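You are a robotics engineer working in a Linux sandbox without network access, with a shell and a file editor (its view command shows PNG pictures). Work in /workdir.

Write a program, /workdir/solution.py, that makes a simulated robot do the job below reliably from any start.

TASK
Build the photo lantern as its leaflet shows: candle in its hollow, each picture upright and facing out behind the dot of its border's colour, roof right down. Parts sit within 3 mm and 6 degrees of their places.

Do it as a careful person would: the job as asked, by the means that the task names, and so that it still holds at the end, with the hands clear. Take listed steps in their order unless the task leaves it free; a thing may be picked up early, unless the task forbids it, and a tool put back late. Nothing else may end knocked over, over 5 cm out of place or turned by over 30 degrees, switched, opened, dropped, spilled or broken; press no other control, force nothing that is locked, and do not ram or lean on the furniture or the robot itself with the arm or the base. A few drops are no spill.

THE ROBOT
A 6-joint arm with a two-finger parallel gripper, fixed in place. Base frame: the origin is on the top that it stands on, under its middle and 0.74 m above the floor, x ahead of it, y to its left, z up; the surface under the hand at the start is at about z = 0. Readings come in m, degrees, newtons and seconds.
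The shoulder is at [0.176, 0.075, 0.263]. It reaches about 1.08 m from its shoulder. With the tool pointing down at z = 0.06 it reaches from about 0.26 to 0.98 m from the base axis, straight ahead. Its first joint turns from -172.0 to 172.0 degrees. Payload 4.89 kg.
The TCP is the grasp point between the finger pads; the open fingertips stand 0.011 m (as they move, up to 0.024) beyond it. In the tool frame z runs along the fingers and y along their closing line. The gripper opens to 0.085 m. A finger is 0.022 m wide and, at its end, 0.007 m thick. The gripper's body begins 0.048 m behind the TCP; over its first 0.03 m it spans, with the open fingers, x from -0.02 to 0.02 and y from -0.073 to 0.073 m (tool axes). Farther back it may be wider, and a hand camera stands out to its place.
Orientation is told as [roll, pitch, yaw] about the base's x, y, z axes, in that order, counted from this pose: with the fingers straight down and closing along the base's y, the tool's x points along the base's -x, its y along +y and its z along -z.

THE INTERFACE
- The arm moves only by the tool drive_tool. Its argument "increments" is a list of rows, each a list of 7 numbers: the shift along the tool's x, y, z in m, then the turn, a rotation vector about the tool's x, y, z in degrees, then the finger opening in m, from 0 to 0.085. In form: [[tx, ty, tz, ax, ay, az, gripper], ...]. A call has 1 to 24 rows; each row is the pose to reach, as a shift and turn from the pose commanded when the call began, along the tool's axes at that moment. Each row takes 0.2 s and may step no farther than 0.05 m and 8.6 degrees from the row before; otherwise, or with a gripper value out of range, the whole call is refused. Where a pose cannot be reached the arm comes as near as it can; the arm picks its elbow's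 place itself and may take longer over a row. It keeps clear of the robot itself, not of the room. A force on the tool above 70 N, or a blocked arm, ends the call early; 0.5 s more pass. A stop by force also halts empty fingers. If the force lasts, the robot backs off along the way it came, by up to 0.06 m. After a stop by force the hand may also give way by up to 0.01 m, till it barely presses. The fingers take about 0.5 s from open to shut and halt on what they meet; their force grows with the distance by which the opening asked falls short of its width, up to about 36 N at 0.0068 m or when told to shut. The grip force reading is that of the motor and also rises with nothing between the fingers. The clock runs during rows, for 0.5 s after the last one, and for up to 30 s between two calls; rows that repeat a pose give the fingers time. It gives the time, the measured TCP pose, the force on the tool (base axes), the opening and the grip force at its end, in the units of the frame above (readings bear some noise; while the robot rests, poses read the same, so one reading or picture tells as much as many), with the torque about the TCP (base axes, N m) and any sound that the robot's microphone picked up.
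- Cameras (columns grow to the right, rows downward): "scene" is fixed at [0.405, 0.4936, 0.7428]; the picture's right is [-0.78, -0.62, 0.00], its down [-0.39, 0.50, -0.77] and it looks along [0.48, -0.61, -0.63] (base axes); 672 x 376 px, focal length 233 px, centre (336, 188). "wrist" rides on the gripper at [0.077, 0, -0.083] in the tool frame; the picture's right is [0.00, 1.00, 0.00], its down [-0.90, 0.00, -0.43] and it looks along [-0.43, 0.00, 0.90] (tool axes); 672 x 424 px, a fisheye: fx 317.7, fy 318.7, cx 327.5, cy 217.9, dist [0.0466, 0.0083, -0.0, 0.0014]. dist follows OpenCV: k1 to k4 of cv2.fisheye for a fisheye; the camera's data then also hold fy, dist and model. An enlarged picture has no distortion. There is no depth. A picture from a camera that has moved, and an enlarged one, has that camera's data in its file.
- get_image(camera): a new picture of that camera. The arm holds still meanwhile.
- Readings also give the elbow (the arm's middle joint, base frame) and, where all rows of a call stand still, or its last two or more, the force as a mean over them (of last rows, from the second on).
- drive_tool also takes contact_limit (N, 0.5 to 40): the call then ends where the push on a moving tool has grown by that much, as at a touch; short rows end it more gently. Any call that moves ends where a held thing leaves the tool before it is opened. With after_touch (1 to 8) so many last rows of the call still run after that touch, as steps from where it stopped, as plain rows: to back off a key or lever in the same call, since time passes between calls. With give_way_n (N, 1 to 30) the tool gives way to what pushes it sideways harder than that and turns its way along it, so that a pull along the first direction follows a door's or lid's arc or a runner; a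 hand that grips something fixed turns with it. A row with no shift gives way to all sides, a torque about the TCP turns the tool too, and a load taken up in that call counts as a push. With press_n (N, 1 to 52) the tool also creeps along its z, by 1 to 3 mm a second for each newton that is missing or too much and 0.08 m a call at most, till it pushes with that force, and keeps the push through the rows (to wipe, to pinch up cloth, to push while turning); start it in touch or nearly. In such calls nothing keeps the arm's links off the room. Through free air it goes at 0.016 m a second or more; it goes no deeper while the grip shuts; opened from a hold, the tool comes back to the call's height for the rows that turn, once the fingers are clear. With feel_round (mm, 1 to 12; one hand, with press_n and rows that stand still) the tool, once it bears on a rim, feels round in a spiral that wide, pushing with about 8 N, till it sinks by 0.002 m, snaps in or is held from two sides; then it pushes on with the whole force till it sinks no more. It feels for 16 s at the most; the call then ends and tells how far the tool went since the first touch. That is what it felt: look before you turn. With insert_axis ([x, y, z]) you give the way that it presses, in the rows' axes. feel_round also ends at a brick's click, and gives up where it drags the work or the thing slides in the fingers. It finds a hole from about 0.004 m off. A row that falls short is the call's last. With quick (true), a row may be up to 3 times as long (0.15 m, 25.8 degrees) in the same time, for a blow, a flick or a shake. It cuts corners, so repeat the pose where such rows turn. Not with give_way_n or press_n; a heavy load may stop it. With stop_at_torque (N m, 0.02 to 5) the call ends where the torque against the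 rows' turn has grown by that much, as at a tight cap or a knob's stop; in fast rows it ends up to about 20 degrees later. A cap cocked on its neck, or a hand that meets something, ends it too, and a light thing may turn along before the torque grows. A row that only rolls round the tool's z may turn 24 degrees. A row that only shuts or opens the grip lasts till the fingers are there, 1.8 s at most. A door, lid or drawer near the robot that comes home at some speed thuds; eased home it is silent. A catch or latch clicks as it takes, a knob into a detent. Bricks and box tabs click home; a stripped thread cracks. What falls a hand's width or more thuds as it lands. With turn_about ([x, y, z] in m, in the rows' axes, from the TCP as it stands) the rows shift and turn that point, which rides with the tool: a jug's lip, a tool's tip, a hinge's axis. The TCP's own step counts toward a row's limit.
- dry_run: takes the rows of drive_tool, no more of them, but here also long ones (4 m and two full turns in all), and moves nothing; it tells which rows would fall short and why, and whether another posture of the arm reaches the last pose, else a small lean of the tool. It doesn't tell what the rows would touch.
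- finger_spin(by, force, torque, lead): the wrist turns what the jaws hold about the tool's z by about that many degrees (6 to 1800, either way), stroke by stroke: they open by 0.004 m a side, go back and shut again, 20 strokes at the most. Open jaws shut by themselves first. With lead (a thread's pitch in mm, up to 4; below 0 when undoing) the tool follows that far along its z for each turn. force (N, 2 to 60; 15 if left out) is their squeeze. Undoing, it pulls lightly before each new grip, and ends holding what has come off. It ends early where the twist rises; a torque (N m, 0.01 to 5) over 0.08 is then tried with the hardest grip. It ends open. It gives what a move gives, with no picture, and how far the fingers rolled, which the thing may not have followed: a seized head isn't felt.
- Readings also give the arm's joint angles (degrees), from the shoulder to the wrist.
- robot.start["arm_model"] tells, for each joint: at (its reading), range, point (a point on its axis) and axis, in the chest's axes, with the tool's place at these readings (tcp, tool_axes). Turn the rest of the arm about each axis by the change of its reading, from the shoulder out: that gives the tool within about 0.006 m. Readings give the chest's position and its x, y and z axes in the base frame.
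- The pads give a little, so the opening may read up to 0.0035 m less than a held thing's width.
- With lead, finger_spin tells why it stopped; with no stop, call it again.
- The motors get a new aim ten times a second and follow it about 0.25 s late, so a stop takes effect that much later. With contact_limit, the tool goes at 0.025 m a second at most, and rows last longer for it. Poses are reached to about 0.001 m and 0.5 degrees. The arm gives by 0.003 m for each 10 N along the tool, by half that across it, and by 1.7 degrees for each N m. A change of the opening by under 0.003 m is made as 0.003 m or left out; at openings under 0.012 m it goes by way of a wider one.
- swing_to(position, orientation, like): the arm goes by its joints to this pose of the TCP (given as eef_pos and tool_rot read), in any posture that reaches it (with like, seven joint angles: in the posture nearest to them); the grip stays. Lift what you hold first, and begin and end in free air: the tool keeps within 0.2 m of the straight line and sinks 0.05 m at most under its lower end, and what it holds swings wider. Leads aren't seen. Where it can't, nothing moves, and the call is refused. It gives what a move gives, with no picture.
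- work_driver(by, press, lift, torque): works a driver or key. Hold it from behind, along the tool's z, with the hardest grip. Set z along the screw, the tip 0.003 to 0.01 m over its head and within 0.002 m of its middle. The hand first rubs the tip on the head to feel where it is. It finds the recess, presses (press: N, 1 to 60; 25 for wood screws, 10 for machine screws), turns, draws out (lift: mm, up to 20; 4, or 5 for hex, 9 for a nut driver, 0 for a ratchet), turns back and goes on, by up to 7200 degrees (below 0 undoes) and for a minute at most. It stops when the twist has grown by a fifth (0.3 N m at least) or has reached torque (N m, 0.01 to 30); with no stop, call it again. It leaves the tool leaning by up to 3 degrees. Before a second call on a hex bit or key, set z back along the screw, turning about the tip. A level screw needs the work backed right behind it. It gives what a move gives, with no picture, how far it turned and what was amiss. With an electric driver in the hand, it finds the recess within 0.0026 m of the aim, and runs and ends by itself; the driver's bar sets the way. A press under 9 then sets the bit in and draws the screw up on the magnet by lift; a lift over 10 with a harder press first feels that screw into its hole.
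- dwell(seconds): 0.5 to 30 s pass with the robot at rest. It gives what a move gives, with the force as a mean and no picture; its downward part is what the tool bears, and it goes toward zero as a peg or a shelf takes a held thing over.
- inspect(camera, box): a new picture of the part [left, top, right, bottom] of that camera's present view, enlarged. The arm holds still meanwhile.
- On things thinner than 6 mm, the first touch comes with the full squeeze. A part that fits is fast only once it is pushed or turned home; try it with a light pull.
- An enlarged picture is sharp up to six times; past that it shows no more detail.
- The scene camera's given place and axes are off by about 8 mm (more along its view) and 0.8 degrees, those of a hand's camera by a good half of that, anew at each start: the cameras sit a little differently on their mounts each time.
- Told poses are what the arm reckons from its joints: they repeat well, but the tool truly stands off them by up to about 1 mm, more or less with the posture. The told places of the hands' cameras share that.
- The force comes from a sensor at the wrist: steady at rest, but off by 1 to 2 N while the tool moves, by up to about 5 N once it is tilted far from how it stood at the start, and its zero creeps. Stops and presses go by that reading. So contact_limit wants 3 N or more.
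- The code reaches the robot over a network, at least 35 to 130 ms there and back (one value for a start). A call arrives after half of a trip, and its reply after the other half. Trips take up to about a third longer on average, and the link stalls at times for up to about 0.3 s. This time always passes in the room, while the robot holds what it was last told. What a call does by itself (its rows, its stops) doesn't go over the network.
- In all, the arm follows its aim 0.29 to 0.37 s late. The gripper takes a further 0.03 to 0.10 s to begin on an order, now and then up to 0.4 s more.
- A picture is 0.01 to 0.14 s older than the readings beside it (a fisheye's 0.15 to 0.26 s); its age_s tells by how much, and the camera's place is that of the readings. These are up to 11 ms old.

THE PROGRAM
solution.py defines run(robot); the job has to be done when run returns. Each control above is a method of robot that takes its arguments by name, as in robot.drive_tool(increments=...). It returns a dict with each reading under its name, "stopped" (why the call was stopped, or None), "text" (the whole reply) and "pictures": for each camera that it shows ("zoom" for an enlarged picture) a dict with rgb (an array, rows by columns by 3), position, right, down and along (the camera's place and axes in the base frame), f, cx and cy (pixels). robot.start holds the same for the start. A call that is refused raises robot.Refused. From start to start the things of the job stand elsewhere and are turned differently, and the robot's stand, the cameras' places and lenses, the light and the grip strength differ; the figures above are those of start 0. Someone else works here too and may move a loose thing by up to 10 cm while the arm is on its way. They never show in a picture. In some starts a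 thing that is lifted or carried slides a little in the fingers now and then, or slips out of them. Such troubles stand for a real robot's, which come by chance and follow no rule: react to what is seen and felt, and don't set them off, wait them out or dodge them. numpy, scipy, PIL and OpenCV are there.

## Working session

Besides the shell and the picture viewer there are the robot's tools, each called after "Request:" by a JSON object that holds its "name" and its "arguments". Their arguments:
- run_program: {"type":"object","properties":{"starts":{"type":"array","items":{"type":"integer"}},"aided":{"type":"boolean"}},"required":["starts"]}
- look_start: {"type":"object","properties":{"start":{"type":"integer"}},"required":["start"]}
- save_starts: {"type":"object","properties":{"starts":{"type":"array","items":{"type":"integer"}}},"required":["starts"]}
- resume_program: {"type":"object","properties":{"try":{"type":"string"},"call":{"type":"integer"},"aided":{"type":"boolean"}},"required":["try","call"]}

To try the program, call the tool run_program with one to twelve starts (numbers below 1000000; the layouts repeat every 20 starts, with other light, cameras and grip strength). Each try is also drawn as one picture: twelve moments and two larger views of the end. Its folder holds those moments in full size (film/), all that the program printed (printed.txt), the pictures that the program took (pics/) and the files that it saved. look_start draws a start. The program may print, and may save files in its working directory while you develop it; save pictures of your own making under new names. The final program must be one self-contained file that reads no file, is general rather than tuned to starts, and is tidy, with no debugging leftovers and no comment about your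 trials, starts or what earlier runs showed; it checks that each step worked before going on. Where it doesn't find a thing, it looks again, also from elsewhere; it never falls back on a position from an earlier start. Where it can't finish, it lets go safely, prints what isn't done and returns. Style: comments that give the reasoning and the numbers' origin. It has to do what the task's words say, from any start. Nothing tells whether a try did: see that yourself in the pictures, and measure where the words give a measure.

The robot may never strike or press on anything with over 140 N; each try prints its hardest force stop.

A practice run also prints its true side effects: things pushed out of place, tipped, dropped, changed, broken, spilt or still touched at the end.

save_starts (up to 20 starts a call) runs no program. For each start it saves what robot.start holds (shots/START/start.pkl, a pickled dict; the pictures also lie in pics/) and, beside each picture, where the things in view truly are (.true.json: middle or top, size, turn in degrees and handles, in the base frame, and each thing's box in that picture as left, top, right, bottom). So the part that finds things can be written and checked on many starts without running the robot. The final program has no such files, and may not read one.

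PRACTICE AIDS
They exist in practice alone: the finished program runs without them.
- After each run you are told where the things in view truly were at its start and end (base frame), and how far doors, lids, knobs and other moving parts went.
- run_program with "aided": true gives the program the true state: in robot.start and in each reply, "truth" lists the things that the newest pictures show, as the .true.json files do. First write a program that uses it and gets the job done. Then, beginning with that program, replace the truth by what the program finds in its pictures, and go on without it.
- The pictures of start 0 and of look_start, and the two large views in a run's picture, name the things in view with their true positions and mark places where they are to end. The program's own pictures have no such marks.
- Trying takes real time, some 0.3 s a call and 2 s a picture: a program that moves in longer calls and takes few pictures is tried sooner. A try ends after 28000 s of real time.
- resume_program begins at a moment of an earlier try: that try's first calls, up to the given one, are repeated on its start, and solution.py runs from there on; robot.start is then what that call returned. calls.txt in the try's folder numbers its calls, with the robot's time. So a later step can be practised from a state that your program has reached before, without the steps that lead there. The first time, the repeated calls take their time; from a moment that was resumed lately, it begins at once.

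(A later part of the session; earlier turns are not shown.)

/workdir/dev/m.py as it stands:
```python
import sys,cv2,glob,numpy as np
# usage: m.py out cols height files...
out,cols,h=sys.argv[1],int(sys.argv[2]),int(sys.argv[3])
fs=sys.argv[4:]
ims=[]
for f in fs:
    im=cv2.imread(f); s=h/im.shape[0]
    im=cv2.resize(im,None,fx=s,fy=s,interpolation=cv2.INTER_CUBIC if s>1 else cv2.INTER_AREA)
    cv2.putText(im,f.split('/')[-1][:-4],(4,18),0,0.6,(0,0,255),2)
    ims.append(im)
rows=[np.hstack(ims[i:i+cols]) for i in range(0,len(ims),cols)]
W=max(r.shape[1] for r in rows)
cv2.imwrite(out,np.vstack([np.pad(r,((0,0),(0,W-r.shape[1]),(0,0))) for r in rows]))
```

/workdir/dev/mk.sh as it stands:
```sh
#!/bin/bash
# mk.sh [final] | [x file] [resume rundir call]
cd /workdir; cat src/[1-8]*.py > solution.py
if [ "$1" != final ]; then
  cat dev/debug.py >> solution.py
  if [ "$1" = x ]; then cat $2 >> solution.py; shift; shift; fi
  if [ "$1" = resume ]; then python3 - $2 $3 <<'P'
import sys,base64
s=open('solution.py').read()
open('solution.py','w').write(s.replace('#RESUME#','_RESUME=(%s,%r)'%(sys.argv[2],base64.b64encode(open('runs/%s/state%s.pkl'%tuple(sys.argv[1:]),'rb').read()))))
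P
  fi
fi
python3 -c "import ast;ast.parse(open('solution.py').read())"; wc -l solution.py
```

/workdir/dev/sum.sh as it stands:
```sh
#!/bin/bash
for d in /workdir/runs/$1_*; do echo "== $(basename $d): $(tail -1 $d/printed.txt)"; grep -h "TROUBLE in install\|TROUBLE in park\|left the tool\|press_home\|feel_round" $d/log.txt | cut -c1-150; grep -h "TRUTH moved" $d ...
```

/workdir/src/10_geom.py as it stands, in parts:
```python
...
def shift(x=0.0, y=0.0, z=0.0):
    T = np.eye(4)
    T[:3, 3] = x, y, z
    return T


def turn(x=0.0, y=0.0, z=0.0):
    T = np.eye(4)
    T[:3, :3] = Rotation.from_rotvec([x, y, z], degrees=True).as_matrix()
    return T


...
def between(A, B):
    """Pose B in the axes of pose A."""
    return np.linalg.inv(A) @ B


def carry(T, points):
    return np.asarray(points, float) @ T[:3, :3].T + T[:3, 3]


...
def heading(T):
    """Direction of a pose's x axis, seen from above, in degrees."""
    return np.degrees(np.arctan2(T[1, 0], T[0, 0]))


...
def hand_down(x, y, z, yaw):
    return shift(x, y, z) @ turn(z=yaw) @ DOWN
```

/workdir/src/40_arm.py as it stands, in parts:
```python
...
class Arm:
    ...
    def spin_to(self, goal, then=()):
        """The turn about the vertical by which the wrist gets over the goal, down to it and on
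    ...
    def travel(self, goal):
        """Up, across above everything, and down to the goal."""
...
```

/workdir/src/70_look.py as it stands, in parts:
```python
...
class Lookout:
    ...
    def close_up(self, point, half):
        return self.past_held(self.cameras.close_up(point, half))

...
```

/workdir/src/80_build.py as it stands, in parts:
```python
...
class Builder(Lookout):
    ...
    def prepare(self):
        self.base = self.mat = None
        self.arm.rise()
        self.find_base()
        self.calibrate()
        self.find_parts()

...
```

```bash
cd /workdir && cp -r src bak/src_047 && ls; ls view | head -50; ls runs | head -20; dev/sum.sh 047 2>&1 | tail -40
```

```text
bak
dev
pics
runs
shots
solution.py
src
start0
view
a.png
b.png
c.png
m1.png
p0.png
p1.png
p2.png
q0.png
q1.png
q2.png
scene0.png
scene1.png
wrist0.png
wrist1.png
002_start1
003_start0
004_start0
005_start0
006_start0
007_start0
008_start0
009_start0
010_start0
012_start2
012_start6
013_start10
013_start14
013_start15
013_start18
013_start29
013_start3
013_start32
013_start35
013_start37
== 047_start143: VERDICT ok worst 1.0 mm 1 deg
   lowers 10 lowshares: locate_posts/POST/0.00 locate_posts/POST/0.00 
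== 047_start144: VERDICT ok worst 1.3 mm 1 deg
  76.7   !! TROUBLE in install the candle isn't where it was at [534.6 166.7  89. ]
  76.7        TRUTH moved battery candle [0.535, 0.167, 0.027] 163.0 -> [0.483, 0.176, 0.027] 169.0 0
   lowers 10 lowshares: locate_near/CANDLE/0.08 locate_near/PANE/0.58 locate_posts/POST/0.00 locate_posts/POST/0.00 
== 047_start145: VERDICT ok worst 1.2 mm 1 deg
   lowers 10 lowshares: locate_posts/POST/0.00 locate_posts/POST/0.00 
== 047_start146: VERDICT ok worst 1.4 mm 2 deg
   lowers 10 lowshares: locate_posts/POST/0.00 locate_posts/POST/0.00 
== 047_start147: VERDICT ok worst 1.4 mm 1 deg
   lowers 10 lowshares: locate_posts/POST/0.00 locate_posts/POST/0.00 
== 047_start148: VERDICT ok worst 1.4 mm 1 deg
   lowers 10 lowshares: locate_posts/POST/0.00 locate_posts/POST/0.00 
== 047_start149: VERDICT ok worst 1.4 mm 1 deg
   lowers 10 lowshares: locate_posts/POST/0.00 locate_posts/POST/0.00 
== 047_start150: VERDICT ok worst 1.1 mm 1 deg
  77.7   !! TROUBLE in install the candle isn't where it was at [ 582.8 -224.8   89.2]
  77.7        TRUTH moved battery candle [0.582, -0.225, 0.027] 180.0 -> [0.584, -0.173, 0.027] 179.0 0
   lowers 10 lowshares: locate_near/CANDLE/0.10 look_at_held/PANE/0.58 look_at_held/PANE/0.52 look_at_held/PANE/0.50 locate_posts/POST/0.00 locate_posts/POST/0.00 
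== 047_start151: VERDICT ok worst 0.8 mm 1 deg
   lowers 10 lowshares: locate_posts/POST/0.00 locate_posts/POST/0.00 
== 047_start152: VERDICT ok worst 1.3 mm 1 deg
   lowers 11 lowshares: locate_near/PANE/0.50 locate_posts/POST/0.00 locate_posts/POST/0.00 
```

```bash
cd /workdir && ls pics pics/* | head -30; ls runs/002_start1 runs/002_start1/pics | head -40; python3 -c "
from PIL import Image;import glob
for f in sorted(glob.glob('view/*.png')): print(f,Image.open(f).size)"
```

```text
pics:
runs/002_start1:
pics

runs/002_start1/pics:
000_scene.json
000_scene.png
000_wrist.json
000_wrist.png
view/a.png (1440, 800)
view/b.png (1344, 848)
view/c.png (2016, 1272)
view/m1.png (1152, 720)
view/p0.png (672, 672)
view/p1.png (672, 672)
view/p2.png (672, 672)
view/q0.png (672, 672)
view/q1.png (672, 672)
view/q2.png (672, 672)
view/scene0.png (2016, 1504)
view/scene1.png (2016, 1504)
view/wrist0.png (2016, 1696)
view/wrist1.png (2016, 1696)ls: cannot access 'pics/*': No such file or directory
```

```bash
cd /workdir && cat > dev/xleaf.py <<'E'

def experiment(robot):
    b=Builder(robot); Builder.prepare(b)
    T=[t for t in _st['truth'] if 'leaflet' in t['name']]
    c=np.array(T[0]['centre']) if T else carry(b.mat,[0,.25,.13]); print(c)
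    m=between(b.mat,shift(*c))[:3,3]
    for dx in -0.1,0.1:
        p=carry(b.mat,[m[0]+dx,0.0,0.30])
        for yaw in (heading(b.mat)+90,heading(b.mat)-90):
            tool=hand_down(*p,yaw)@turn(y=-25 if yaw==heading(b.mat)+90 else 25)
            if b.arm.spin_to(tool) is not None:
                b.arm.travel(tool); b.cameras.close_up(carry(b.mat,[m[0]+dx,m[1],m[2]]),0.15)
    _st['b']=b
E
dev/mk.sh x dev/xleaf.py
```

```text
1929 solution.py
```

Request:
{"name": "run_program", "arguments": {"starts": [3], "aided": true}}

```text
start 3: the program ran to its end; ended at 78 s after 70 calls; force stops 0; side effects: none; picture: runs/048_start3/film.png
truly, at the start (base frame, m): plaster lantern base middle [0.574, -0.001, 0.022], turned -178.0 degrees; battery candle middle [0.543, 0.182, 0.027], turned -144.0 degrees; grooved post middle [0.749, 0.213, 0.073], turned -135.0 degrees; grooved post middle [0.711, 0.175, 0.073], turned -135.0 degrees; grooved post middle [0.672, 0.136, 0.073], turned -135.0 degrees; grooved post middle [0.634, 0.098, 0.073], turned -135.0 degrees; lake pane middle [0.323, -0.268, 0.058], turned -135.0 degrees; sunset pane middle [0.408, -0.183, 0.058], turned -135.0 degrees; daisy pane middle [0.326, -0.101, 0.058], turned -135.0 degrees; poppy pane middle [0.241, -0.186, 0.058], turned -135.0 degrees; lantern roof middle [0.641, 0.227, 0.043], turned -126.0 degrees; photo lantern leaflet middle [0.643, -0.245, 0.133], turned -135.0 degrees; photo lantern project board middle [0.479, 0.007, 0.013], turned -135.0 degrees
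truly, at the end (base frame, m): plaster lantern base middle [0.574, -0.001, 0.022], turned -178.0 degrees; battery candle middle [0.543, 0.182, 0.027], turned -144.0 degrees; grooved post middle [0.749, 0.213, 0.073], turned -135.0 degrees; grooved post middle [0.711, 0.175, 0.073], turned -135.0 degrees; grooved post middle [0.672, 0.136, 0.073], turned -135.0 degrees; grooved post middle [0.634, 0.098, 0.073], turned -135.0 degrees; lake pane middle [0.323, -0.268, 0.058], turned -135.0 degrees; sunset pane middle [0.408, -0.183, 0.058], turned -135.0 degrees; daisy pane middle [0.326, -0.101, 0.058], turned -135.0 degrees; poppy pane middle [0.241, -0.186, 0.058], turned -135.0 degrees; lantern roof middle [0.641, 0.227, 0.043], turned -126.0 degrees; photo lantern project board middle [0.479, 0.007, 0.013], turned -135.0 degrees; photo lantern leaflet middle [0.643, -0.245, 0.133], turned -135.0 degrees
[ 0.64 -0.24  0.13]
```

```bash
cd /workdir && ls runs/048_start3/v*.jpg | tail -5; python3 dev/m.py view/a.png 2 672 $(ls runs/048_start3/v*.jpg | tail -4)
```

```text
runs/048_start3/v014.jpg
runs/048_start3/v015.jpg
runs/048_start3/v016.jpg
runs/048_start3/v017.jpg
runs/048_start3/v018.jpg
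```

View /workdir/view/a.png

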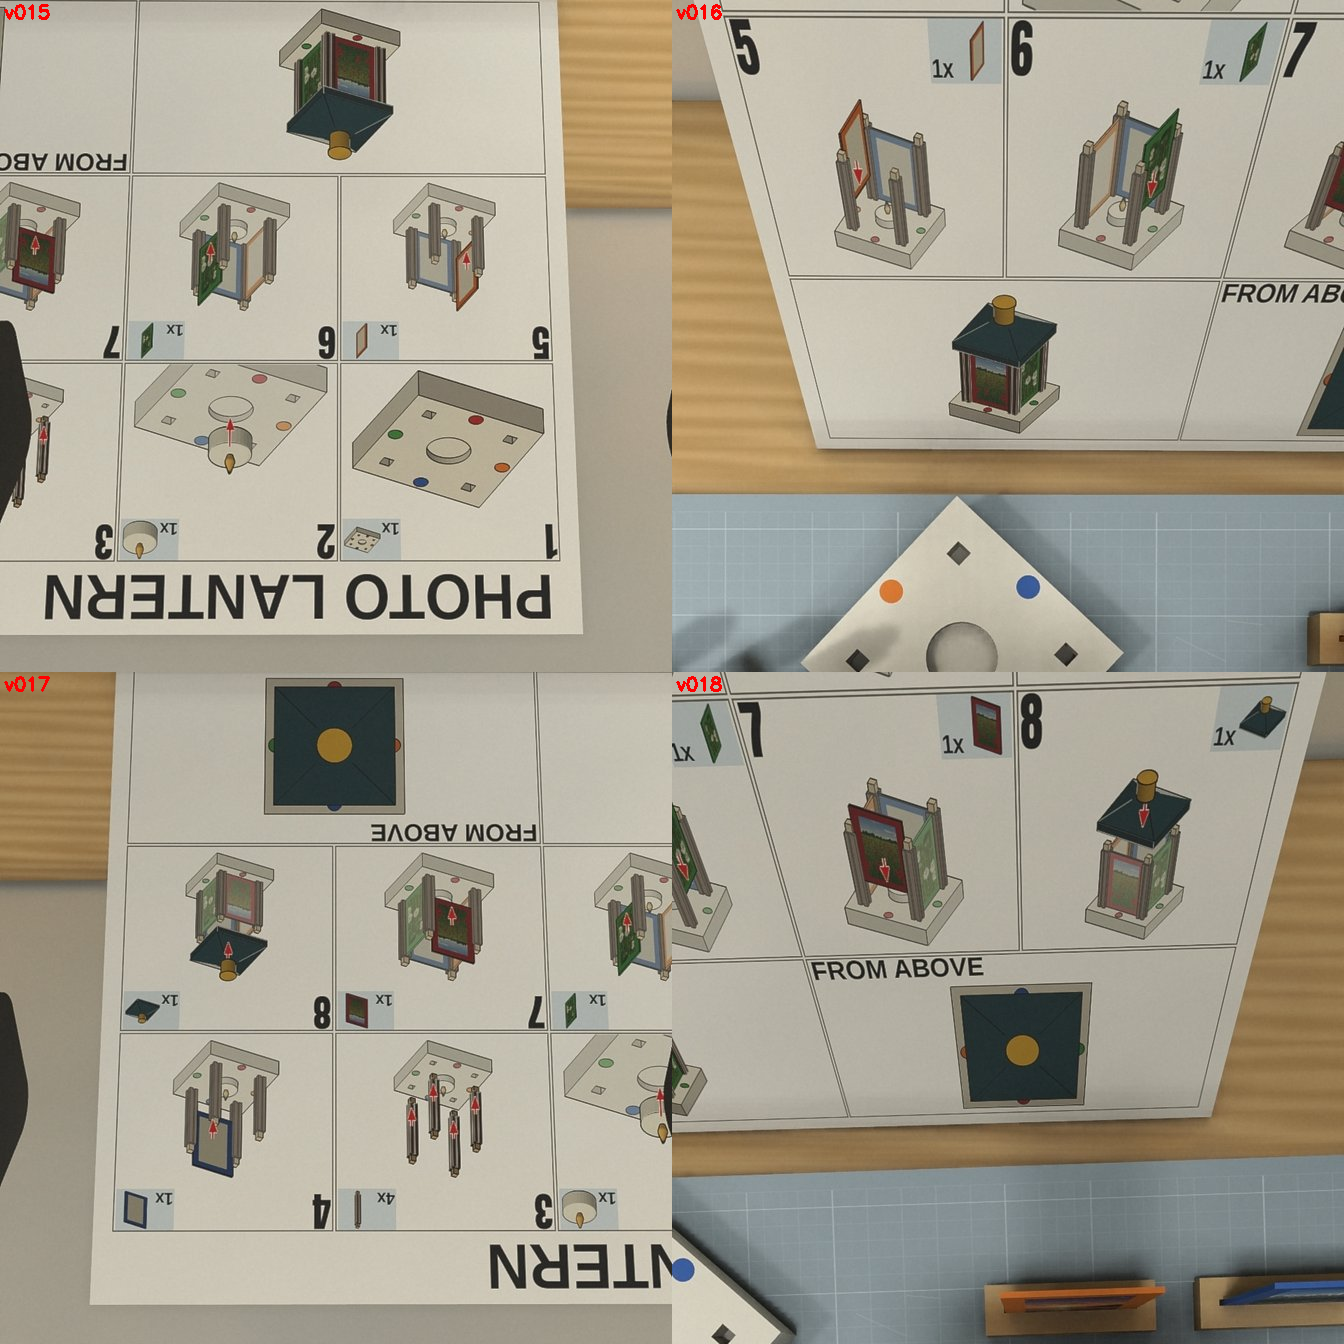

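```bash
cd /workdir && dev/mk.sh final && tail -5 solution.py
```

```text
1786 solution.py
            if not persist(builder.install_next, builder.regroup, 8):
                break
    persist(builder.park, builder.regroup, 2)
    missing = ", ".join(part.name for part in builder.missing())
    print(f"Not done: {missing}" if missing else "The lantern is built.")
```

Request:
{"name": "run_program", "arguments": {"starts": [153,154,155,156,157,158,159]}}

```text
start 153: the program ran to its end; ended at 486 s after 440 calls; force stops 0; side effects: none; picture: runs/049_start153/film.png
truly, at the start (base frame, m): plaster lantern base middle [0.44, -0.312, 0.022], turned -101.0 degrees; battery candle middle [0.587, -0.26, 0.027], turned -179.0 degrees; grooved post middle [0.79, -0.36, 0.073], turned -179.0 degrees; grooved post middle [0.736, -0.361, 0.073], turned -179.0 degrees; grooved post middle [0.682, -0.363, 0.073], turned -179.0 degrees; grooved post middle [0.628, -0.364, 0.073], turned -179.0 degrees; lake pane middle [0.15, -0.415, 0.058], turned -179.0 degrees; sunset pane middle [0.27, -0.412, 0.058], turned -179.0 degrees; daisy pane middle [0.267, -0.297, 0.058], turned -179.0 degrees; poppy pane middle [0.148, -0.3, 0.058], turned -179.0 degrees; lantern roof middle [0.706, -0.237, 0.043], turned -179.0 degrees; photo lantern project board middle [0.453, -0.324, 0.013], turned -179.0 degrees
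truly, at the end (base frame, m): plaster lantern base middle [0.44, -0.312, 0.022], turned -101.0 degrees; grooved post middle [0.408, -0.265, 0.085], turned 169.0 degrees; grooved post middle [0.472, -0.359, 0.085], turned 170.0 degrees; grooved post middle [0.393, -0.344, 0.085], turned 169.0 degrees; daisy pane middle [0.432, -0.352, 0.084], turned -11.0 degrees; lantern roof middle [0.44, -0.312, 0.169], turned 169.0 degrees; photo lantern project board middle [0.453, -0.324, 0.013], turned -179.0 degrees; photo lantern leaflet middle [0.342, -0.623, 0.133], turned -180.0 degrees
The lantern is built.

start 154: the program ran to its end; ended at 489 s after 429 calls; force stops 0; side effects: none; picture: runs/049_start154/film.png
truly, at the start (base frame, m): plaster lantern base middle [0.318, -0.501, 0.022], turned -100.0 degrees; battery candle middle [0.214, -0.371, 0.027], turned -89.0 degrees; grooved post middle [0.315, -0.168, 0.073], turned -89.0 degrees; grooved post middle [0.316, -0.222, 0.073], turned -89.0 degrees; grooved post middle [0.317, -0.276, 0.073], turned -89.0 degrees; grooved post middle [0.318, -0.33, 0.073], turned -89.0 degrees; lake pane middle [0.364, -0.809, 0.058], turned -89.0 degrees; sunset pane middle [0.362, -0.689, 0.058], turned -89.0 degrees; daisy pane middle [0.247, -0.691, 0.058], turned -89.0 degrees; poppy pane middle [0.249, -0.811, 0.058], turned -89.0 degrees; lantern roof middle [0.213, -0.269, 0.043], turned 19.0 degrees; photo lantern project board middle [0.276, -0.505, 0.013], turned -89.0 degrees
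truly, at the end (base frame, m): plaster lantern base middle [0.318, -0.501, 0.022], turned -100.0 degrees; grooved post middle [0.286, -0.455, 0.085], turned 79.0 degrees; grooved post middle [0.271, -0.534, 0.085], turned 170.0 degrees; grooved post middle [0.364, -0.469, 0.085], turned -100.0 degrees; grooved post middle [0.35, -0.548, 0.085], turned -100.0 degrees; daisy pane middle [0.31, -0.541, 0.084], turned -11.0 degrees; poppy pane middle [0.278, -0.494, 0.084], turned -101.0 degrees; lantern roof middle [0.318, -0.502, 0.169], turned -10.0 degrees; photo lantern project board middle [0.276, -0.505, 0.013], turned -89.0 degrees; photo lantern leaflet middle [0.567, -0.531, 0.133], turned -91.0 degrees
The lantern is built.

start 155: the program ran to its end; ended at 465 s after 429 calls; force stops 0; side effects: none; picture: runs/049_start155/film.png
truly, at the start (base frame, m): plaster lantern base middle [0.403, -0.33, 0.022], turned 54.0 degrees; battery candle middle [0.583, -0.267, 0.027], turned -180.0 degrees; grooved post middle [0.784, -0.372, 0.073], turned -180.0 degrees; grooved post middle [0.73, -0.372, 0.073], turned -180.0 degrees; grooved post middle [0.676, -0.372, 0.073], turned -180.0 degrees; grooved post middle [0.622, -0.372, 0.073], turned -180.0 degrees; lake pane middle [0.143, -0.411, 0.058], turned -180.0 degrees; sunset pane middle [0.263, -0.411, 0.058], turned -180.0 degrees; daisy pane middle [0.263, -0.296, 0.058], turned -180.0 degrees; poppy pane middle [0.143, -0.296, 0.058], turned -180.0 degrees; lantern roof middle [0.707, -0.274, 0.043], turned -116.0 degrees
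truly, at the end (base frame, m): plaster lantern base middle [0.403, -0.33, 0.022], turned 54.0 degrees; grooved post middle [0.394, -0.274, 0.085], turned 144.0 degrees; grooved post middle [0.347, -0.339, 0.085], turned -126.0 degrees; lantern roof middle [0.403, -0.33, 0.169], turned -127.0 degrees; photo lantern project board middle [0.448, -0.327, 0.013], turned -180.0 degrees; photo lantern leaflet middle [0.51, -0.619, 0.133], turned 179.0 degrees
The lantern is built.

start 156: the program ran to its end; ended at 479 s after 423 calls; force stops 0; side effects: none; picture: runs/049_start156/film.png
truly, at the start (base frame, m): plaster lantern base middle [0.455, -0.396, 0.022], turned 19.0 degrees; battery candle middle [0.579, -0.251, 0.027], turned -61.0 degrees; grooved post middle [0.786, -0.373, 0.073], turned -180.0 degrees; grooved post middle [0.732, -0.373, 0.073], turned -180.0 degrees; grooved post middle [0.678, -0.373, 0.073], turned -180.0 degrees; grooved post middle [0.624, -0.374, 0.073], turned -180.0 degrees; lake pane middle [0.145, -0.416, 0.058], turned -180.0 degrees; sunset pane middle [0.265, -0.415, 0.058], turned -180.0 degrees; daisy pane middle [0.264, -0.3, 0.058], turned -180.0 degrees; poppy pane middle [0.144, -0.301, 0.058], turned -180.0 degrees; lantern roof middle [0.704, -0.248, 0.043], turned -180.0 degrees; photo lantern project board middle [0.449, -0.33, 0.013], turned -180.0 degrees
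truly, at the end (base frame, m): plaster lantern base middle [0.455, -0.396, 0.022], turned 19.0 degrees; grooved post middle [0.404, -0.372, 0.085], turned 108.0 degrees; grooved post middle [0.48, -0.345, 0.085], turned 109.0 degrees; grooved post middle [0.43, -0.448, 0.085], turned 109.0 degrees; sunset pane middle [0.417, -0.41, 0.084], turned -72.0 degrees; lantern roof middle [0.456, -0.396, 0.169], turned 109.0 degrees; photo lantern project board middle [0.449, -0.33, 0.013], turned -180.0 degrees; photo lantern leaflet middle [0.488, -0.621, 0.133], turned 179.0 degrees
The lantern is built.

start 157: the program ran to its end; ended at 483 s after 439 calls; force stops 0; side effects: none; picture: runs/049_start157/film.png
truly, at the start (base frame, m): plaster lantern base middle [0.414, -0.398, 0.022], turned 82.0 degrees; battery candle middle [0.611, -0.274, 0.027], turned -174.0 degrees; grooved post middle [0.785, -0.368, 0.073], turned -180.0 degrees; grooved post middle [0.731, -0.368, 0.073], turned -180.0 degrees; grooved post middle [0.677, -0.369, 0.073], turned -180.0 degrees; grooved post middle [0.623, -0.369, 0.073], turned -180.0 degrees; lake pane middle [0.144, -0.408, 0.058], turned -180.0 degrees; sunset pane middle [0.264, -0.408, 0.058], turned -180.0 degrees; daisy pane middle [0.264, -0.293, 0.058], turned -180.0 degrees; poppy pane middle [0.144, -0.293, 0.058], turned -180.0 degrees; lantern roof middle [0.704, -0.243, 0.043], turned -180.0 degrees; photo lantern project board middle [0.449, -0.324, 0.013], turned -180.0 degrees
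truly, at the end (base frame, m): plaster lantern base middle [0.414, -0.398, 0.022], turned 82.0 degrees; grooved post middle [0.459, -0.363, 0.085], turned 82.0 degrees; grooved post middle [0.379, -0.353, 0.085], turned 82.0 degrees; lantern roof middle [0.414, -0.398, 0.169], turned 82.0 degrees; photo lantern project board middle [0.449, -0.324, 0.013], turned -180.0 degrees; photo lantern leaflet middle [0.54, -0.613, 0.133], turned 179.0 degrees
The lantern is built.

start 158: the program ran to its end; ended at 496 s after 433 calls; force stops 0; side effects: none; picture: runs/049_start158/film.png
truly, at the start (base frame, m): plaster lantern base middle [0.423, -0.414, 0.022], turned -8.0 degrees; battery candle middle [0.545, -0.281, 0.027], turned 125.0 degrees; grooved post middle [0.802, -0.382, 0.073], turned 179.0 degrees; grooved post middle [0.748, -0.381, 0.073], turned 179.0 degrees; grooved post middle [0.694, -0.38, 0.073], turned 179.0 degrees; grooved post middle [0.64, -0.38, 0.073], turned 179.0 degrees; lake pane middle [0.161, -0.411, 0.058], turned 179.0 degrees; sunset pane middle [0.281, -0.413, 0.058], turned 179.0 degrees; daisy pane middle [0.282, -0.298, 0.058], turned 179.0 degrees; poppy pane middle [0.162, -0.296, 0.058], turned 179.0 degrees; lantern roof middle [0.723, -0.256, 0.043], turned 179.0 degrees; photo lantern project board middle [0.467, -0.332, 0.013], turned 179.0 degrees
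truly, at the end (base frame, m): plaster lantern base middle [0.423, -0.414, 0.022], turned -8.0 degrees; grooved post middle [0.468, -0.379, 0.085], turned 82.0 degrees; grooved post middle [0.389, -0.368, 0.085], turned 82.0 degrees; lantern roof middle [0.423, -0.414, 0.169], turned 82.0 degrees; photo lantern leaflet middle [0.474, -0.626, 0.133], turned -179.0 degrees; photo lantern project board middle [0.467, -0.332, 0.013], turned 179.0 degrees
The lantern is built.

start 159: the program ran to its end; ended at 569 s after 524 calls; force stops 0; side effects: none; picture: runs/049_start159/film.png
truly, at the start (base frame, m): plaster lantern base middle [0.494, -0.056, 0.022], turned 160.0 degrees; battery candle middle [0.497, 0.109, 0.027], turned -135.0 degrees; grooved post middle [0.714, 0.177, 0.073], turned -135.0 degrees; grooved post middle [0.675, 0.139, 0.073], turned -135.0 degrees; grooved post middle [0.637, 0.101, 0.073], turned -135.0 degrees; grooved post middle [0.599, 0.063, 0.073], turned -135.0 degrees; lake pane middle [0.287, -0.303, 0.058], turned -135.0 degrees; sunset pane middle [0.372, -0.218, 0.058], turned -135.0 degrees; daisy pane middle [0.291, -0.137, 0.058], turned -135.0 degrees; poppy pane middle [0.206, -0.222, 0.058], turned -135.0 degrees; lantern roof middle [0.549, 0.191, 0.043], turned 134.0 degrees
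truly, at the end (base frame, m): plaster lantern base middle [0.494, -0.056, 0.022], turned 160.0 degrees; grooved post middle [0.545, -0.032, 0.085], turned 160.0 degrees; grooved post middle [0.47, -0.005, 0.085], turned -109.0 degrees; grooved post middle [0.443, -0.08, 0.085], turned 160.0 degrees; daisy pane middle [0.456, -0.043, 0.084], turned -110.0 degrees; poppy pane middle [0.508, -0.019, 0.084], turned 160.0 degrees; lantern roof middle [0.494, -0.057, 0.169], turned 70.0 degrees; photo lantern project board middle [0.444, -0.028, 0.013], turned -135.0 degrees; photo lantern leaflet middle [0.667, -0.213, 0.133], turned -135.0 degrees
the orange pane can't be got at
The lantern is built.
```

```bash
cd /workdir && cp solution.py bak/solution_049.py && ls runs/049_start159 && cat runs/049_start159/printed.txt && wc -l runs/049_start159/calls.txt && sed -n 255,330p runs/049_start159/calls.txt | cut -c1-200
```

```text
calls.txt
film
film.png
pics
printed.txt
solution.py
the orange pane can't be got at
The lantern is built.
524 runs/049_start159/calls.txt
255 291.9 s inspect
256 293.5 s drive_tool
257 293.8 s inspect
258 294.0 s inspect
259 295.5 s drive_tool
260 296.9 s drive_tool
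261 298.1 s drive_tool
262 299.2 s drive_tool
263 300.4 s drive_tool
264 303.4 s drive_tool
265 307.5 s drive_tool
266 309.6 s drive_tool
267 311.2 s drive_tool
268 313.0 s drive_tool
269 313.1 s dry_run
270 314.6 s drive_tool
271 316.0 s drive_tool
272 316.2 s inspect
273 316.9 s dry_run
274 317.1 s dry_run
275 318.8 s drive_tool
276 318.9 s inspect
277 319.3 s dry_run
278 321.2 s drive_tool
279 321.4 s inspect
280 321.9 s dry_run
281 325.3 s drive_tool
282 325.4 s inspect
283 326.0 s dry_run
284 330.8 s drive_tool
285 332.3 s drive_tool
286 332.5 s inspect
287 333.0 s dry_run
288 333.1 s dry_run
289 335.3 s drive_tool
290 335.4 s get_image
291 335.6 s dry_run
292 335.8 s dry_run
293 339.1 s drive_tool
294 339.2 s get_image
295 339.4 s dry_run
296 339.6 s dry_run
297 342.9 s drive_tool
298 343.0 s get_image
299 343.2 s dry_run
300 343.4 s dry_run
301 346.7 s drive_tool
302 346.8 s get_image
303 352.7 s dry_run
304 352.8 s dry_run
305 357.7 s drive_tool
306 358.7 s drive_tool
307 358.8 s inspect
308 359.0 s dry_run
309 359.2 s dry_run
310 361.3 s drive_tool
311 361.4 s inspect
312 361.6 s dry_run
313 361.7 s dry_run
314 363.9 s drive_tool
315 364.1 s inspect
316 364.2 s dry_run
317 364.3 s dry_run
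318 366.1 s drive_tool
319 366.2 s inspect
320 368.5 s dry_run
321 368.7 s dry_run
322 372.0 s drive_tool
323 373.4 s drive_tool
324 373.5 s inspect
325 373.8 s dry_run
326 374.0 s dry_run
327 374.1 s dry_run
328 375.5 s drive_tool
329 377.5 s drive_tool
330 379.3 s drive_tool
```

```bash
cd /workdir && sed -n 225,256p runs/049_start159/calls.txt | cut -c1-200; ls runs/049_start159/pics | wc -l;  ls runs/049_start159/pics | grep png | tr '\n' ' '; dev/mk.sh
```

```text
225 259.1 s drive_tool
226 260.9 s drive_tool
227 261.0 s dry_run
228 262.5 s drive_tool
229 263.9 s drive_tool
230 264.1 s inspect
231 264.8 s dry_run
232 264.9 s dry_run
233 265.1 s dry_run
234 269.0 s drive_tool
235 269.2 s inspect
236 269.7 s dry_run
237 269.8 s dry_run
238 269.9 s dry_run
239 271.5 s drive_tool
240 273.2 s drive_tool
241 273.4 s inspect
242 274.7 s drive_tool
243 275.9 s drive_tool
244 278.2 s drive_tool
245 279.4 s drive_tool
246 280.5 s drive_tool
247 281.7 s drive_tool
248 283.4 s drive_tool
249 285.4 s drive_tool
250 285.5 s dry_run
251 285.7 s dry_run
252 287.6 s drive_tool
253 291.6 s drive_tool
254 291.7 s inspect
255 291.9 s inspect
256 293.5 s drive_tool
198
000_scene.png 000_wrist.png 001_scene.png 002_wrist.png 006_wrist.png 007_zoom.png 014_zoom.png 017_zoom.png 021_zoom.png 025_zoom.png 028_zoom.png 032_zoom.png 035_zoom.png 041_wrist.png 046_wrist.png 050_wrist.png 055_wrist.png 065_zoom.png 072_zoom.png 083_zoom.png 084_zoom.png 087_zoom.png 088_zoom.png 102_zoom.png 108_zoom.png 114_zoom.png 126_zoom.png 127_zoom.png 130_zoom.png 131_zoom.png 142_zoom.png 148_zoom.png 154_zoom.png 169_zoom.png 170_zoom.png 173_zoom.png 174_zoom.png 184_zoom.png 189_zoom.png 196_zoom.png 209_zoom.png 210_zoom.png 213_zoom.png 214_zoom.png 225_zoom.png 230_zoom.png 236_zoom.png 246_zoom.png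 247_zoom.png 249_zoom.png 250_zoom.png 262_zoom.png 268_zoom.png 274_zoom.png 288_zoom.png 289_zoom.png 291_zoom.png 292_zoom.png 308_zoom.png 312_zoom.png 315_zoom.png 318_zoom.png 322_zoom.png 327_wrist.png 331_wrist.png 335_wrist.png 339_wrist.png 345_zoom.png 349_zoom.png 353_zoom.png 357_zoom.png 363_zoom.png 370_zoom.png 385_zoom.png 386_zoom.png 388_zoom.png 389_zoom.png 403_zoom.png 417_zoom.png 432_zoom.png 444_zoom.png 445_zoom.png 447_zoom.png 448_zoom.png 463_zoom.png 482_zoom.png 501_zoom.png 514_zoom.png 515_zoom.png 517_zoom.png 518_zoom.png 532_zoom.png 537_zoom.png 543_zoom.png 556_zoom.png 557_zoom.png 559_zoom.png 560_zoom.png 571_zoom.png 1916 solution.py
```

Request:
{"name": "run_program", "arguments": {"starts": [159], "aided": true}}

```text
start 159: the program ran to its end; ended at 522 s after 473 calls; force stops 0; side effects: none; picture: runs/050_start159/film.png
truly, at the start (base frame, m): plaster lantern base middle [0.494, -0.056, 0.022], turned 160.0 degrees; battery candle middle [0.497, 0.109, 0.027], turned -135.0 degrees; grooved post middle [0.714, 0.177, 0.073], turned -135.0 degrees; grooved post middle [0.675, 0.139, 0.073], turned -135.0 degrees; grooved post middle [0.637, 0.101, 0.073], turned -135.0 degrees; grooved post middle [0.599, 0.063, 0.073], turned -135.0 degrees; lake pane middle [0.287, -0.303, 0.058], turned -135.0 degrees; sunset pane middle [0.372, -0.218, 0.058], turned -135.0 degrees; daisy pane middle [0.291, -0.137, 0.058], turned -135.0 degrees; poppy pane middle [0.206, -0.222, 0.058], turned -135.0 degrees; lantern roof middle [0.549, 0.191, 0.043], turned 134.0 degrees
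truly, at the end (base frame, m): plaster lantern base middle [0.494, -0.056, 0.022], turned 160.0 degrees; battery candle middle [0.494, -0.055, 0.047], turned 145.0 degrees; grooved post middle [0.443, -0.08, 0.085], turned 159.0 degrees; grooved post middle [0.546, -0.032, 0.085], turned 160.0 degrees; grooved post middle [0.47, -0.004, 0.085], turned -110.0 degrees; grooved post middle [0.518, -0.108, 0.085], turned 160.0 degrees; lake pane middle [0.481, -0.094, 0.084], turned -21.0 degrees; sunset pane middle [0.532, -0.069, 0.084], turned 71.0 degrees; daisy pane middle [0.494, -0.056, 0.136], turned -138.0 degrees; poppy pane middle [0.206, -0.222, 0.058], turned -135.0 degrees; lantern roof middle [0.549, 0.191, 0.043], turned 134.0 degrees; photo lantern project board middle [0.444, -0.028, 0.013], turned -135.0 degrees; photo lantern leaflet middle [0.667, -0.213, 0.133], turned -135.0 degrees
the orange pane can't be got at
the green pane can't be made out in the fingers
the green pane can't be made out in the fingers
the green pane can't be made out in the fingers
the green pane can't be made out in the fingers
the arm didn't get there (stopped in row 10: the held thing left the tool; the commanded pose is now the measured one)
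the green pane isn't in the fingers
the base isn't where it was
the base isn't where it was
the base isn't where it was
Not done: green pane, red pane, roof
```

```bash
cd /workdir; cp bak/solution_049.py solution.py; grep -n "install orange" runs/050_start159/log.txt | head; awk '/install orange/{f=1} f' runs/050_start159/log.txt | cut -c1-230 | head -170
```

```text
220: 313.4 install orange pane (call 271)
231: 316.4 install orange pane (call 275)
 313.4 install orange pane (call 271)
 313.4 pick orange pane 
 313.4 choose orange pane 
 313.4     -> None
 313.4 choose orange pane 
 313.4     -> None
 313.4   !! TROUBLE in pick the orange pane can't be got at at [ 452.2 -168.7  299.8]
 313.4   !! TROUBLE in install the orange pane can't be got at at [ 452.2 -168.7  299.8]
 313.4 regroup (call 271)
 313.4 find_base 
 316.4     match 057 confirms BASE [-0.33 -0.89  0.5   0.   -0.   -0.01] share 0.99 n 79
 316.4 install orange pane (call 275)
 316.4 check orange pane 
 318.9     match 058 locate_base BASE [-0.3   0.28  0.46 -0.   -0.   -0.01] share 0.97 n 118
 318.9     fit 058 measure PANE [-0.    0.11 -0.    0.07  0.    0.51] share 0.13 n 52
 318.9     match 058 measure PANE [-0.02  0.12 59.63  0.18 -0.06 -0.37] share 0.24 n 75
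 323.0     match 059 locate_base BASE [ 0.02  0.13 -0.36  0.    0.    0.09] share 0.96 n 114
 323.0     fit 059 measure PANE [-0.06  0.24  0.06 -0.25 -0.15  0.31] share 0.24 n 65
 323.0     match 059 measure PANE [ 0.16  0.09 16.06 -0.17  0.15  0.08] share 0.39 n 84
 330.1     match 060 locate_base BASE [ 0.38 -0.24  0.23 -0.    0.   -0.04] share 0.98 n 92
 330.1     fit 060 measure PANE [-0.09  0.07 -0.04  0.06  0.01 -0.54] share 0.25 n 64
 330.1     match 060 measure PANE [-0.17 -0.12 11.8   0.04  0.06 -0.15] share 0.44 n 80
 330.1 pick orange pane 
 330.1 seek orange pane 
 344.5 examine orange pane 
 364.4     fit 065 fit_all PANE [ 0.81 -0.63  0.48  0.09 -1.28  0.57] share 0.81 n 136
 364.4     fit 066 fit_all PANE [ 0.04 -0.96 -3.39  0.08  1.3   0.18] share 0.76 n 116
 364.4     fit 067 fit_all PANE [ 1.57 -1.26 -0.13  0.01  0.83 -0.12] share 0.71 n 136
 364.4     fit 068 fit_all PANE [-0.47 -0.06  2.33 -0.36  0.42  0.22] share 0.46 n 94
 364.4     fit 065 fit_all PANE [-0.76  0.69  0.69  0.07  0.44  0.67] share 0.83 n 136
 364.4     fit 066 fit_all PANE [ 0.04  0.3  -0.9   0.09  0.25  0.16] share 0.75 n 116
 364.4     fit 067 fit_all PANE [-1.05  0.2  -0.76  0.01  1.14  0.06] share 0.77 n 136
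 364.4     fit 068 fit_all PANE [ 0.96  0.77  0.49  0.93 -0.67  0.35] share 0.86 n 74
 364.4     fit 065 fit_all PANE [-0.76 -0.57  0.7  -1.02  0.44  0.72] share 0.82 n 136
 364.4     fit 066 fit_all PANE [ 0.05 -0.96 -0.92 -0.93  0.23  0.21] share 0.77 n 116
 364.4     fit 067 fit_all PANE [-0.37  0.21  0.1   1.06  0.75  0.49] share 0.59 n 136
 364.4     fit 068 fit_all PANE [ 0.99 -0.47  0.47 -0.11 -0.72  0.32] share 0.89 n 74
 364.4     fit 065 fit_all PANE [-0.79  0.15  0.77  0.68  0.42  0.76] share 0.64 n 136
 364.4     fit 066 fit_all PANE [ 0.07  0.25 -0.8  -0.09  0.24 -0.87] share 0.76 n 116
 364.4     fit 067 fit_all PANE [-1.03  0.2  -0.76 -0.01  1.14 -1.02] share 0.77 n 136
 364.4     fit 068 fit_all PANE [ 0.99  0.77  0.48  0.92 -0.67 -0.72] share 0.88 n 74
 364.4     fit 065 fit_all PANE [ 0.03  0.6  -0.33  0.9   0.02 -0.6 ] share 0.63 n 72
 364.4     fit 066 fit_all PANE [ 0.04 -0.97 -0.91 -0.94  0.24 -0.82] share 0.77 n 116
 364.4     fit 067 fit_all PANE [-0.37  0.29  0.11  1.1   0.77 -0.59] share 0.65 n 105
 364.4     fit 068 fit_all PANE [ 0.98 -0.48  0.47 -0.11 -0.69 -0.76] share 0.89 n 74
 364.4     fit 065 fit_all PANE [-0.79  0.08  0.57 -0.36  0.04  0.26] share 0.84 n 136
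 364.4     fit 066 fit_all PANE [ 0.06 -0.33 -1.02 -0.34 -0.17 -0.27] share 0.75 n 116
 364.4     fit 067 fit_all PANE [-1.07 -0.43 -0.89 -0.4   0.74 -0.38] share 0.77 n 136
 364.4     fit 068 fit_all PANE [ 0.98  0.18  0.38  0.51 -1.05 -0.08] share 0.88 n 74
 364.4     fit 065 fit_all PANE [-0.74  0.09  1.47 -0.36  0.03  0.24] share 0.84 n 136
 364.4     fit 066 fit_all PANE [ 0.07 -0.39  0.   -0.46 -0.17 -0.26] share 0.75 n 116
 364.4     fit 067 fit_all PANE [-1.11 -0.42  0.01 -0.4   0.74 -0.38] share 0.77 n 136
 364.4     fit 068 fit_all PANE [ 0.97  0.18  1.32  0.51 -1.07 -0.07] share 0.88 n 74
 364.4     fit 065 fit_all PANE [-0.79  0.08  0.57 -0.36  0.04  0.26] share 0.84 n 136
 364.4     fit 066 fit_all PANE [ 0.06 -0.33 -1.02 -0.34 -0.17 -0.27] share 0.75 n 116
 364.4     fit 067 fit_all PANE [-1.07 -0.43 -0.89 -0.4   0.74 -0.38] share 0.77 n 136
 364.4     fit 068 fit_all PANE [ 0.98  0.18  0.38  0.51 -1.05 -0.08] share 0.88 n 74
 364.4     fit 065 fit_all PANE [-0.77  0.08  1.51 -0.35  0.06  1.05] share 0.83 n 136
 364.4     fit 066 fit_all PANE [ 0.07 -0.37 -0.07 -0.37 -0.17  0.54] share 0.74 n 116
 364.4     fit 067 fit_all PANE [-1.1  -0.41  0.02 -0.4   0.74  0.43] share 0.77 n 136
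 364.4     fit 068 fit_all PANE [ 0.97  0.18  1.31  0.5  -1.07  0.74] share 0.88 n 74
 364.4     fit 065 fit_all PANE [-0.79  0.07  0.57 -0.35  0.05  1.05] share 0.83 n 136
 364.4     fit 066 fit_all PANE [ 0.07 -0.34 -1.02 -0.35 -0.16  0.53] share 0.74 n 116
 364.4     fit 067 fit_all PANE [-1.05 -0.42 -0.86 -0.4   0.73  0.41] share 0.74 n 136
 364.4     fit 068 fit_all PANE [ 0.98  0.18  0.4   0.51 -1.06  0.74] share 0.88 n 74
 364.4     fit 065 fit_all PANE [-0.8   0.07  0.59 -0.38  0.04  0.26] share 0.83 n 136
 364.4     fit 066 fit_all PANE [ 0.06 -0.41 -0.81 -0.6  -0.18 -0.27] share 0.75 n 116
 364.4     fit 067 fit_all PANE [-1.08 -0.44 -0.87 -0.41  0.74 -0.4 ] share 0.77 n 136
 364.4     fit 068 fit_all PANE [ 0.97  0.17  0.4   0.5  -1.05 -0.08] share 0.89 n 74
 364.4     fit 065 fit_all PANE [-0.8   0.07  0.59 -0.38  0.04  0.26] share 0.83 n 136
 364.4     fit 066 fit_all PANE [ 0.06 -0.41 -0.81 -0.6  -0.18 -0.27] share 0.75 n 116
 364.4     fit 067 fit_all PANE [-1.08 -0.44 -0.87 -0.41  0.74 -0.4 ] share 0.77 n 136
 364.4     fit 068 fit_all PANE [ 0.97  0.17  0.4   0.5  -1.05 -0.08] share 0.89 n 74
 372.7     match 069 right_way_up PANE [-0.19 -0.55  0.09 -0.43 -0.1  -0.07] share 0.80 n 116
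 372.7     -> True ('centre', array([ 371.91, -217.72,   58.07]), 'lean 1.5', 'z', array([-0.02,  0.02,  1.  ]), 'y', array([-0.71,  0.71, -0.03]))
 372.7        true minus belief [ 0.09 -0.28 -0.07] yaw -135.0 tilt 2
 372.7     -> None ('centre', array([ 371.91, -217.72,   58.07]), 'lean 1.5', 'z', array([-0.02,  0.02,  1.  ]), 'y', array([-0.71,  0.71, -0.03]))
 372.7        true minus belief [ 0.09 -0.28 -0.07] yaw -135.0 tilt 2
 372.7 choose orange pane 
 372.7     -> (array([  0.,   0.,  98.,   0., 180.,   0.]), 'rel', 0, 'cost', 0, 'hand lean 1')
 372.7 take orange pane 
 378.6     match 070 locate_near PANE [ 1.82 -0.09 -0.05  0.05  0.07 -0.1 ] share 0.57 n 136
 382.6       drive take {'contact_limit': 6} left [ 0.47 -0.44 -0.1  -0.01  0.11 -0.18] F [-0.5, 0.1, 0.8] w 0.028  []
 386.2     grip [ 0.65  0.   98.19] w 0.0024 lean 1.4 j7 -100.1 load 0.0
 386.2 place orange pane 
 394.1        TRUTH held orange pane: centre in tool [ 2.91 -0.67 48.79] minus belief [ 2.35 -0.67 -0.4 ] tilt 0 (belief 0.1) dyaw -0.2
 394.1     fit 071 look_at_held PANE [ 0.03  0.21 -0.07 -0.01  0.16 -0.19] share 0.67 n 83
 394.1        TRUTH held orange pane: centre in tool [ 2.91 -0.67 48.79] minus belief [ 1.85 -0.87 -1.46] tilt 0 (belief 0.7) dyaw -0.0
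 394.1     match 072 locate_base BASE [ 0.01  0.2  -0.02 -0.   -0.   -0.04] share 1.00 n 102
 396.1        TRUTH held orange pane: centre in tool [ 2.62 -0.6  49.17] minus belief [ 1.56 -0.8  -1.09] tilt 1 (belief 0.2) dyaw -0.0
 396.1     fit 073 look_at_held PANE [-0.02  0.1  -0.05 -0.03  0.15  0.02] share 0.68 n 84
 396.1        TRUTH held orange pane: centre in tool [ 2.62 -0.6  49.17] minus belief [ 1.57 -0.88 -1.14] tilt 1 (belief 0.2) dyaw -0.0
 396.1     match 074 locate_base BASE [-0.25 -0.18  0.31 -0.   -0.    0.  ] share 0.97 n 106
 396.1     fit 074 locate_posts POST [ 0.09  0.07  0.02 -0.28 -0.05  0.01] share 0.91 n 35
 396.1     fit 074 locate_posts POST [ 0.03  0.19 -0.02 -0.09 -0.12  0.7 ] share 0.91 n 128
 402.9 lower orange pane 
 402.9     aim error [ -0.77   0.09 114.48   0.26   0.12   0.06]
 405.9       drive lower {'contact_limit': 5} left [ 0.67 -0.77 -0.63 -0.1  -0.1  -0.  ] F [-0.5, 0.5, 0.5] w 0.0024  []
 410.1       drive lower {'contact_limit': 5} left [ 0.08  0.5  -0.02  0.   -0.    0.  ] F [-0.7, -0.2, 0.5] w 0.0024  []
 412.1       drive lower {'contact_limit': 5} left [ 0.01 -0.21  7.28  0.   -0.    0.  ] F [-0.9, 0.8, 1.6] w 0.0024 stopped in row 7: touch []
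 412.1     height -0.7 [-0.26  0.38 -0.72  0.16  0.22  0.06]
 412.1 let_go 
 415.4 check orange pane 
 418.7     match 075 locate_base BASE [-0.17 -0.04  0.13 -0.   -0.   -0.01] share 1.00 n 104
 418.7     fit 075 measure PANE [-0.45 -0.43 -0.19  0.13 -0.11  0.08] share 0.99 n 74
 418.7     match 075 measure PANE [-0.72  0.14 -0.43 -0.   -0.3   0.22] share 0.82 n 76
 418.7     fit 075 locate_posts POST [ 0.02 -0.1  -0.04 -0.04  0.07 -0.34] share 0.96 n 112
 418.7     fit 075 locate_posts POST [ 0.12 -0.08 -0.02 -0.    0.04  0.13] share 0.93 n 168
 418.7     fit 075 locate_posts POST [ 0.06  0.17  0.07 -0.22  0.01  0.54] share 0.96 n 107
 418.7     fit 075 locate_posts POST [ 0.16  0.17  0.04 -0.11 -0.14  0.42] share 0.90 n 166
 418.7 install green pane (call 358)
 418.7 pick green pane 
 418.7 choose green pane 
 418.7     -> (array([   0.,    0.,   98.,   -0., -168.,   -0.]), 'rel', 0, 'cost', 0, 'hand lean 12')
 427.1     match 076 locate_standing PANE [ 1.68 -1.02 -0.12 -1.6  -0.07 -0.13] share 0.80 n 102
 427.1     fit 076 locate_standing PANE [-0.1  -0.48  0.1  -0.28  0.02  0.13] share 0.75 n 102
 427.1 choose green pane 
 427.1     -> (array([   0.,    0.,   98.,   -0., -168.,   -0.]), 'rel', 0, 'cost', 0, 'hand lean 12')
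 427.1 take green pane 
 432.4     match 077 locate_near PANE [ 0.38 -0.06  0.08 -0.01 -0.08 -0.03] share 0.65 n 77
 438.6       drive take {'contact_limit': 6} left [-0.3  -0.31  0.14 -0.14 -0.05 -0.16] F [-0.2, 1.2, 1.2] w 0.028  []
 442.1     grip [-20.77   0.    96.07] w 0.0024 lean 12.1 j7 -94.1 load 0.0
 442.1 place green pane 
 446.3        TRUTH held green pane: centre in tool [-14.89   0.56  71.06] minus belief [-4.35  0.56 22.91] tilt 0 (belief 0.0) dyaw 0.1
 446.3     fit 078 look_at_held PANE [ 0.05 -0.07  0.53  0.21  0.2  -0.23] share 0.56 n 77
 446.3        TRUTH held green pane: centre in tool [-14.89   0.56  71.06] minus belief [-4.79  0.46 19.28] tilt 0 (belief 1.8) dyaw 0.3
 446.3     match 079 locate_base BASE [ 0.41  0.33 -0.22  0.    0.    0.  ] share 0.95 n 109
 448.1        TRUTH held green pane: centre in tool [-14.55   0.03  72.27] minus belief [-4.45 -0.07 20.49] tilt 2 (belief 0.1) dyaw 0.8
 448.1     fit 080 look_at_held PANE [-0.04  0.03 -0.13  0.04  0.14 -0.06] share 0.52 n 75
 448.1        TRUTH held green pane: centre in tool [-14.55   0.03  72.27] minus belief [-4.25 -0.14 19.39] tilt 2 (belief 0.2) dyaw 0.9
 448.1     match 081 locate_base BASE [ 0.2  -0.07  0.54 -0.    0.    0.04] share 1.00 n 98
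 448.1     fit 081 locate_posts POST [-0.02 -0.09 -0.02  0.08  0.11  0.09] share 0.76 n 62
 448.1     fit 081 locate_posts POST [ 0.  0.  0.  0. -0.  0.] share 0.00 n 10
 454.9 lower green pane 
 454.9     aim error [  0.33   0.97 115.47  -0.03   0.19   0.26]
 456.1       drive lower {'contact_limit': 5} left [-4.06  0.53 22.1   0.   -0.   -0.  ] F [-0.1, 0.9, 1.0] w 0.0024 stopped in row 3: touch []
 456.1     height 115.5 [  0.38   0.56 115.47  -0.03   0.19   0.26]
 458.4        TRUTH held green pane: centre in tool [-24.74  -4.05  69.07] minus belief [-14.45  -4.22  16.19] tilt 14 (belief 0.2) dyaw -0.6
 458.4     fit 082 look_at_held PANE [ 0.03 -0.08 -0.48  0.02  0.15  0.05] share 0.11 n 75
 458.4   !! TROUBLE in place the green pane can't be made out in the fingers at [466.8 -46.5 263.4]
 458.4   !! TROUBLE in install the green pane can't be made out in the fingers at [466.8 -46.5 263.4]
 458.4 regroup (call 410)
 459.8 find_base 
 463.7        TRUTH held green pane: centre in tool [-23.85  -3.73  69.78] minus belief [-13.56  -3.9   16.9 ] tilt 24 (belief 10.3) dyaw -0.4
 463.7     match 083 confirms BASE [-0.08 -0.01 -0.83  0.01 -0.    0.03] share 1.00 n 74
 463.7 install green pane (call 415)
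 463.7 place green pane 
 467.9        TRUTH held green pane: centre in tool [-24.07  -4.85  69.1 ] minus belief [-13.77  -5.02  16.22] tilt 14 (belief 0.4) dyaw 3.4
 467.9     fit 084 look_at_held PANE [ 0.09  0.1   0.83 -0.08 -0.05 -0.06] share 0.17 n 76
 467.9   !! TROUBLE in place the green pane can't be made out in the fingers at [467.1 -47.4 300.3]
 467.9   !! TROUBLE in install the green pane can't be made out in the fingers at [467.1 -47.4 300.3]
 467.9 regroup (call 419)
 467.9 find_base 
 471.9        TRUTH held green pane: centre in tool [-23.98  -4.63  69.73] minus belief [-13.68  -4.79  16.86] tilt 24 (belief 10.2) dyaw 3.5
 471.9     match 085 confirms BASE [-0.1  -0.1  -0.73  0.01 -0.    0.  ] share 1.00 n 74
 471.9 install green pane (call 423)
 471.9 place green pane 
 476.1        TRUTH held green pane: centre in tool [-23.53  -7.03  69.81] minus belief [-13.23  -7.2   16.93] tilt 14 (belief 0.2) dyaw 7.2
 476.1     fit 086 look_at_held PANE [ 0.09 -0.02  0.22  0.17  0.15  0.01] share 0.30 n 76
 476.1   !! TROUBLE in place the green pane can't be made out in the fingers at [466.6 -46.3 299.9]
 476.1   !! TROUBLE in install the green pane can't be made out in the fingers at [466.6 -46.3 299.9]
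 476.1 regroup (call 427)
 476.1 find_base 
 480.2        TRUTH held green pane: centre in tool [-23.1   -6.94  69.6 ] minus belief [-12.8   -7.11  16.72] tilt 24 (belief 10.6) dyaw 6.7
 480.2     match 087 confirms BASE [-0.04  0.   -0.68  0.   -0.    0.01] share 1.00 n 73
 480.2 install green pane (call 431)
 480.2 place green pane 
 484.5        TRUTH held green pane: centre in tool [-23.44  -7.66  69.95] minus belief [-13.15  -7.83  17.07] tilt 15 (belief 0.2) dyaw 7.1
 484.5     fit 088 look_at_held PANE [ 0.15 -0.15  0.16  0.05  0.14  0.19] share 0.28 n 75
 484.5   !! TROUBLE in place the green pane can't be made out in the fingers at [467.1 -46.3 300. ]
```

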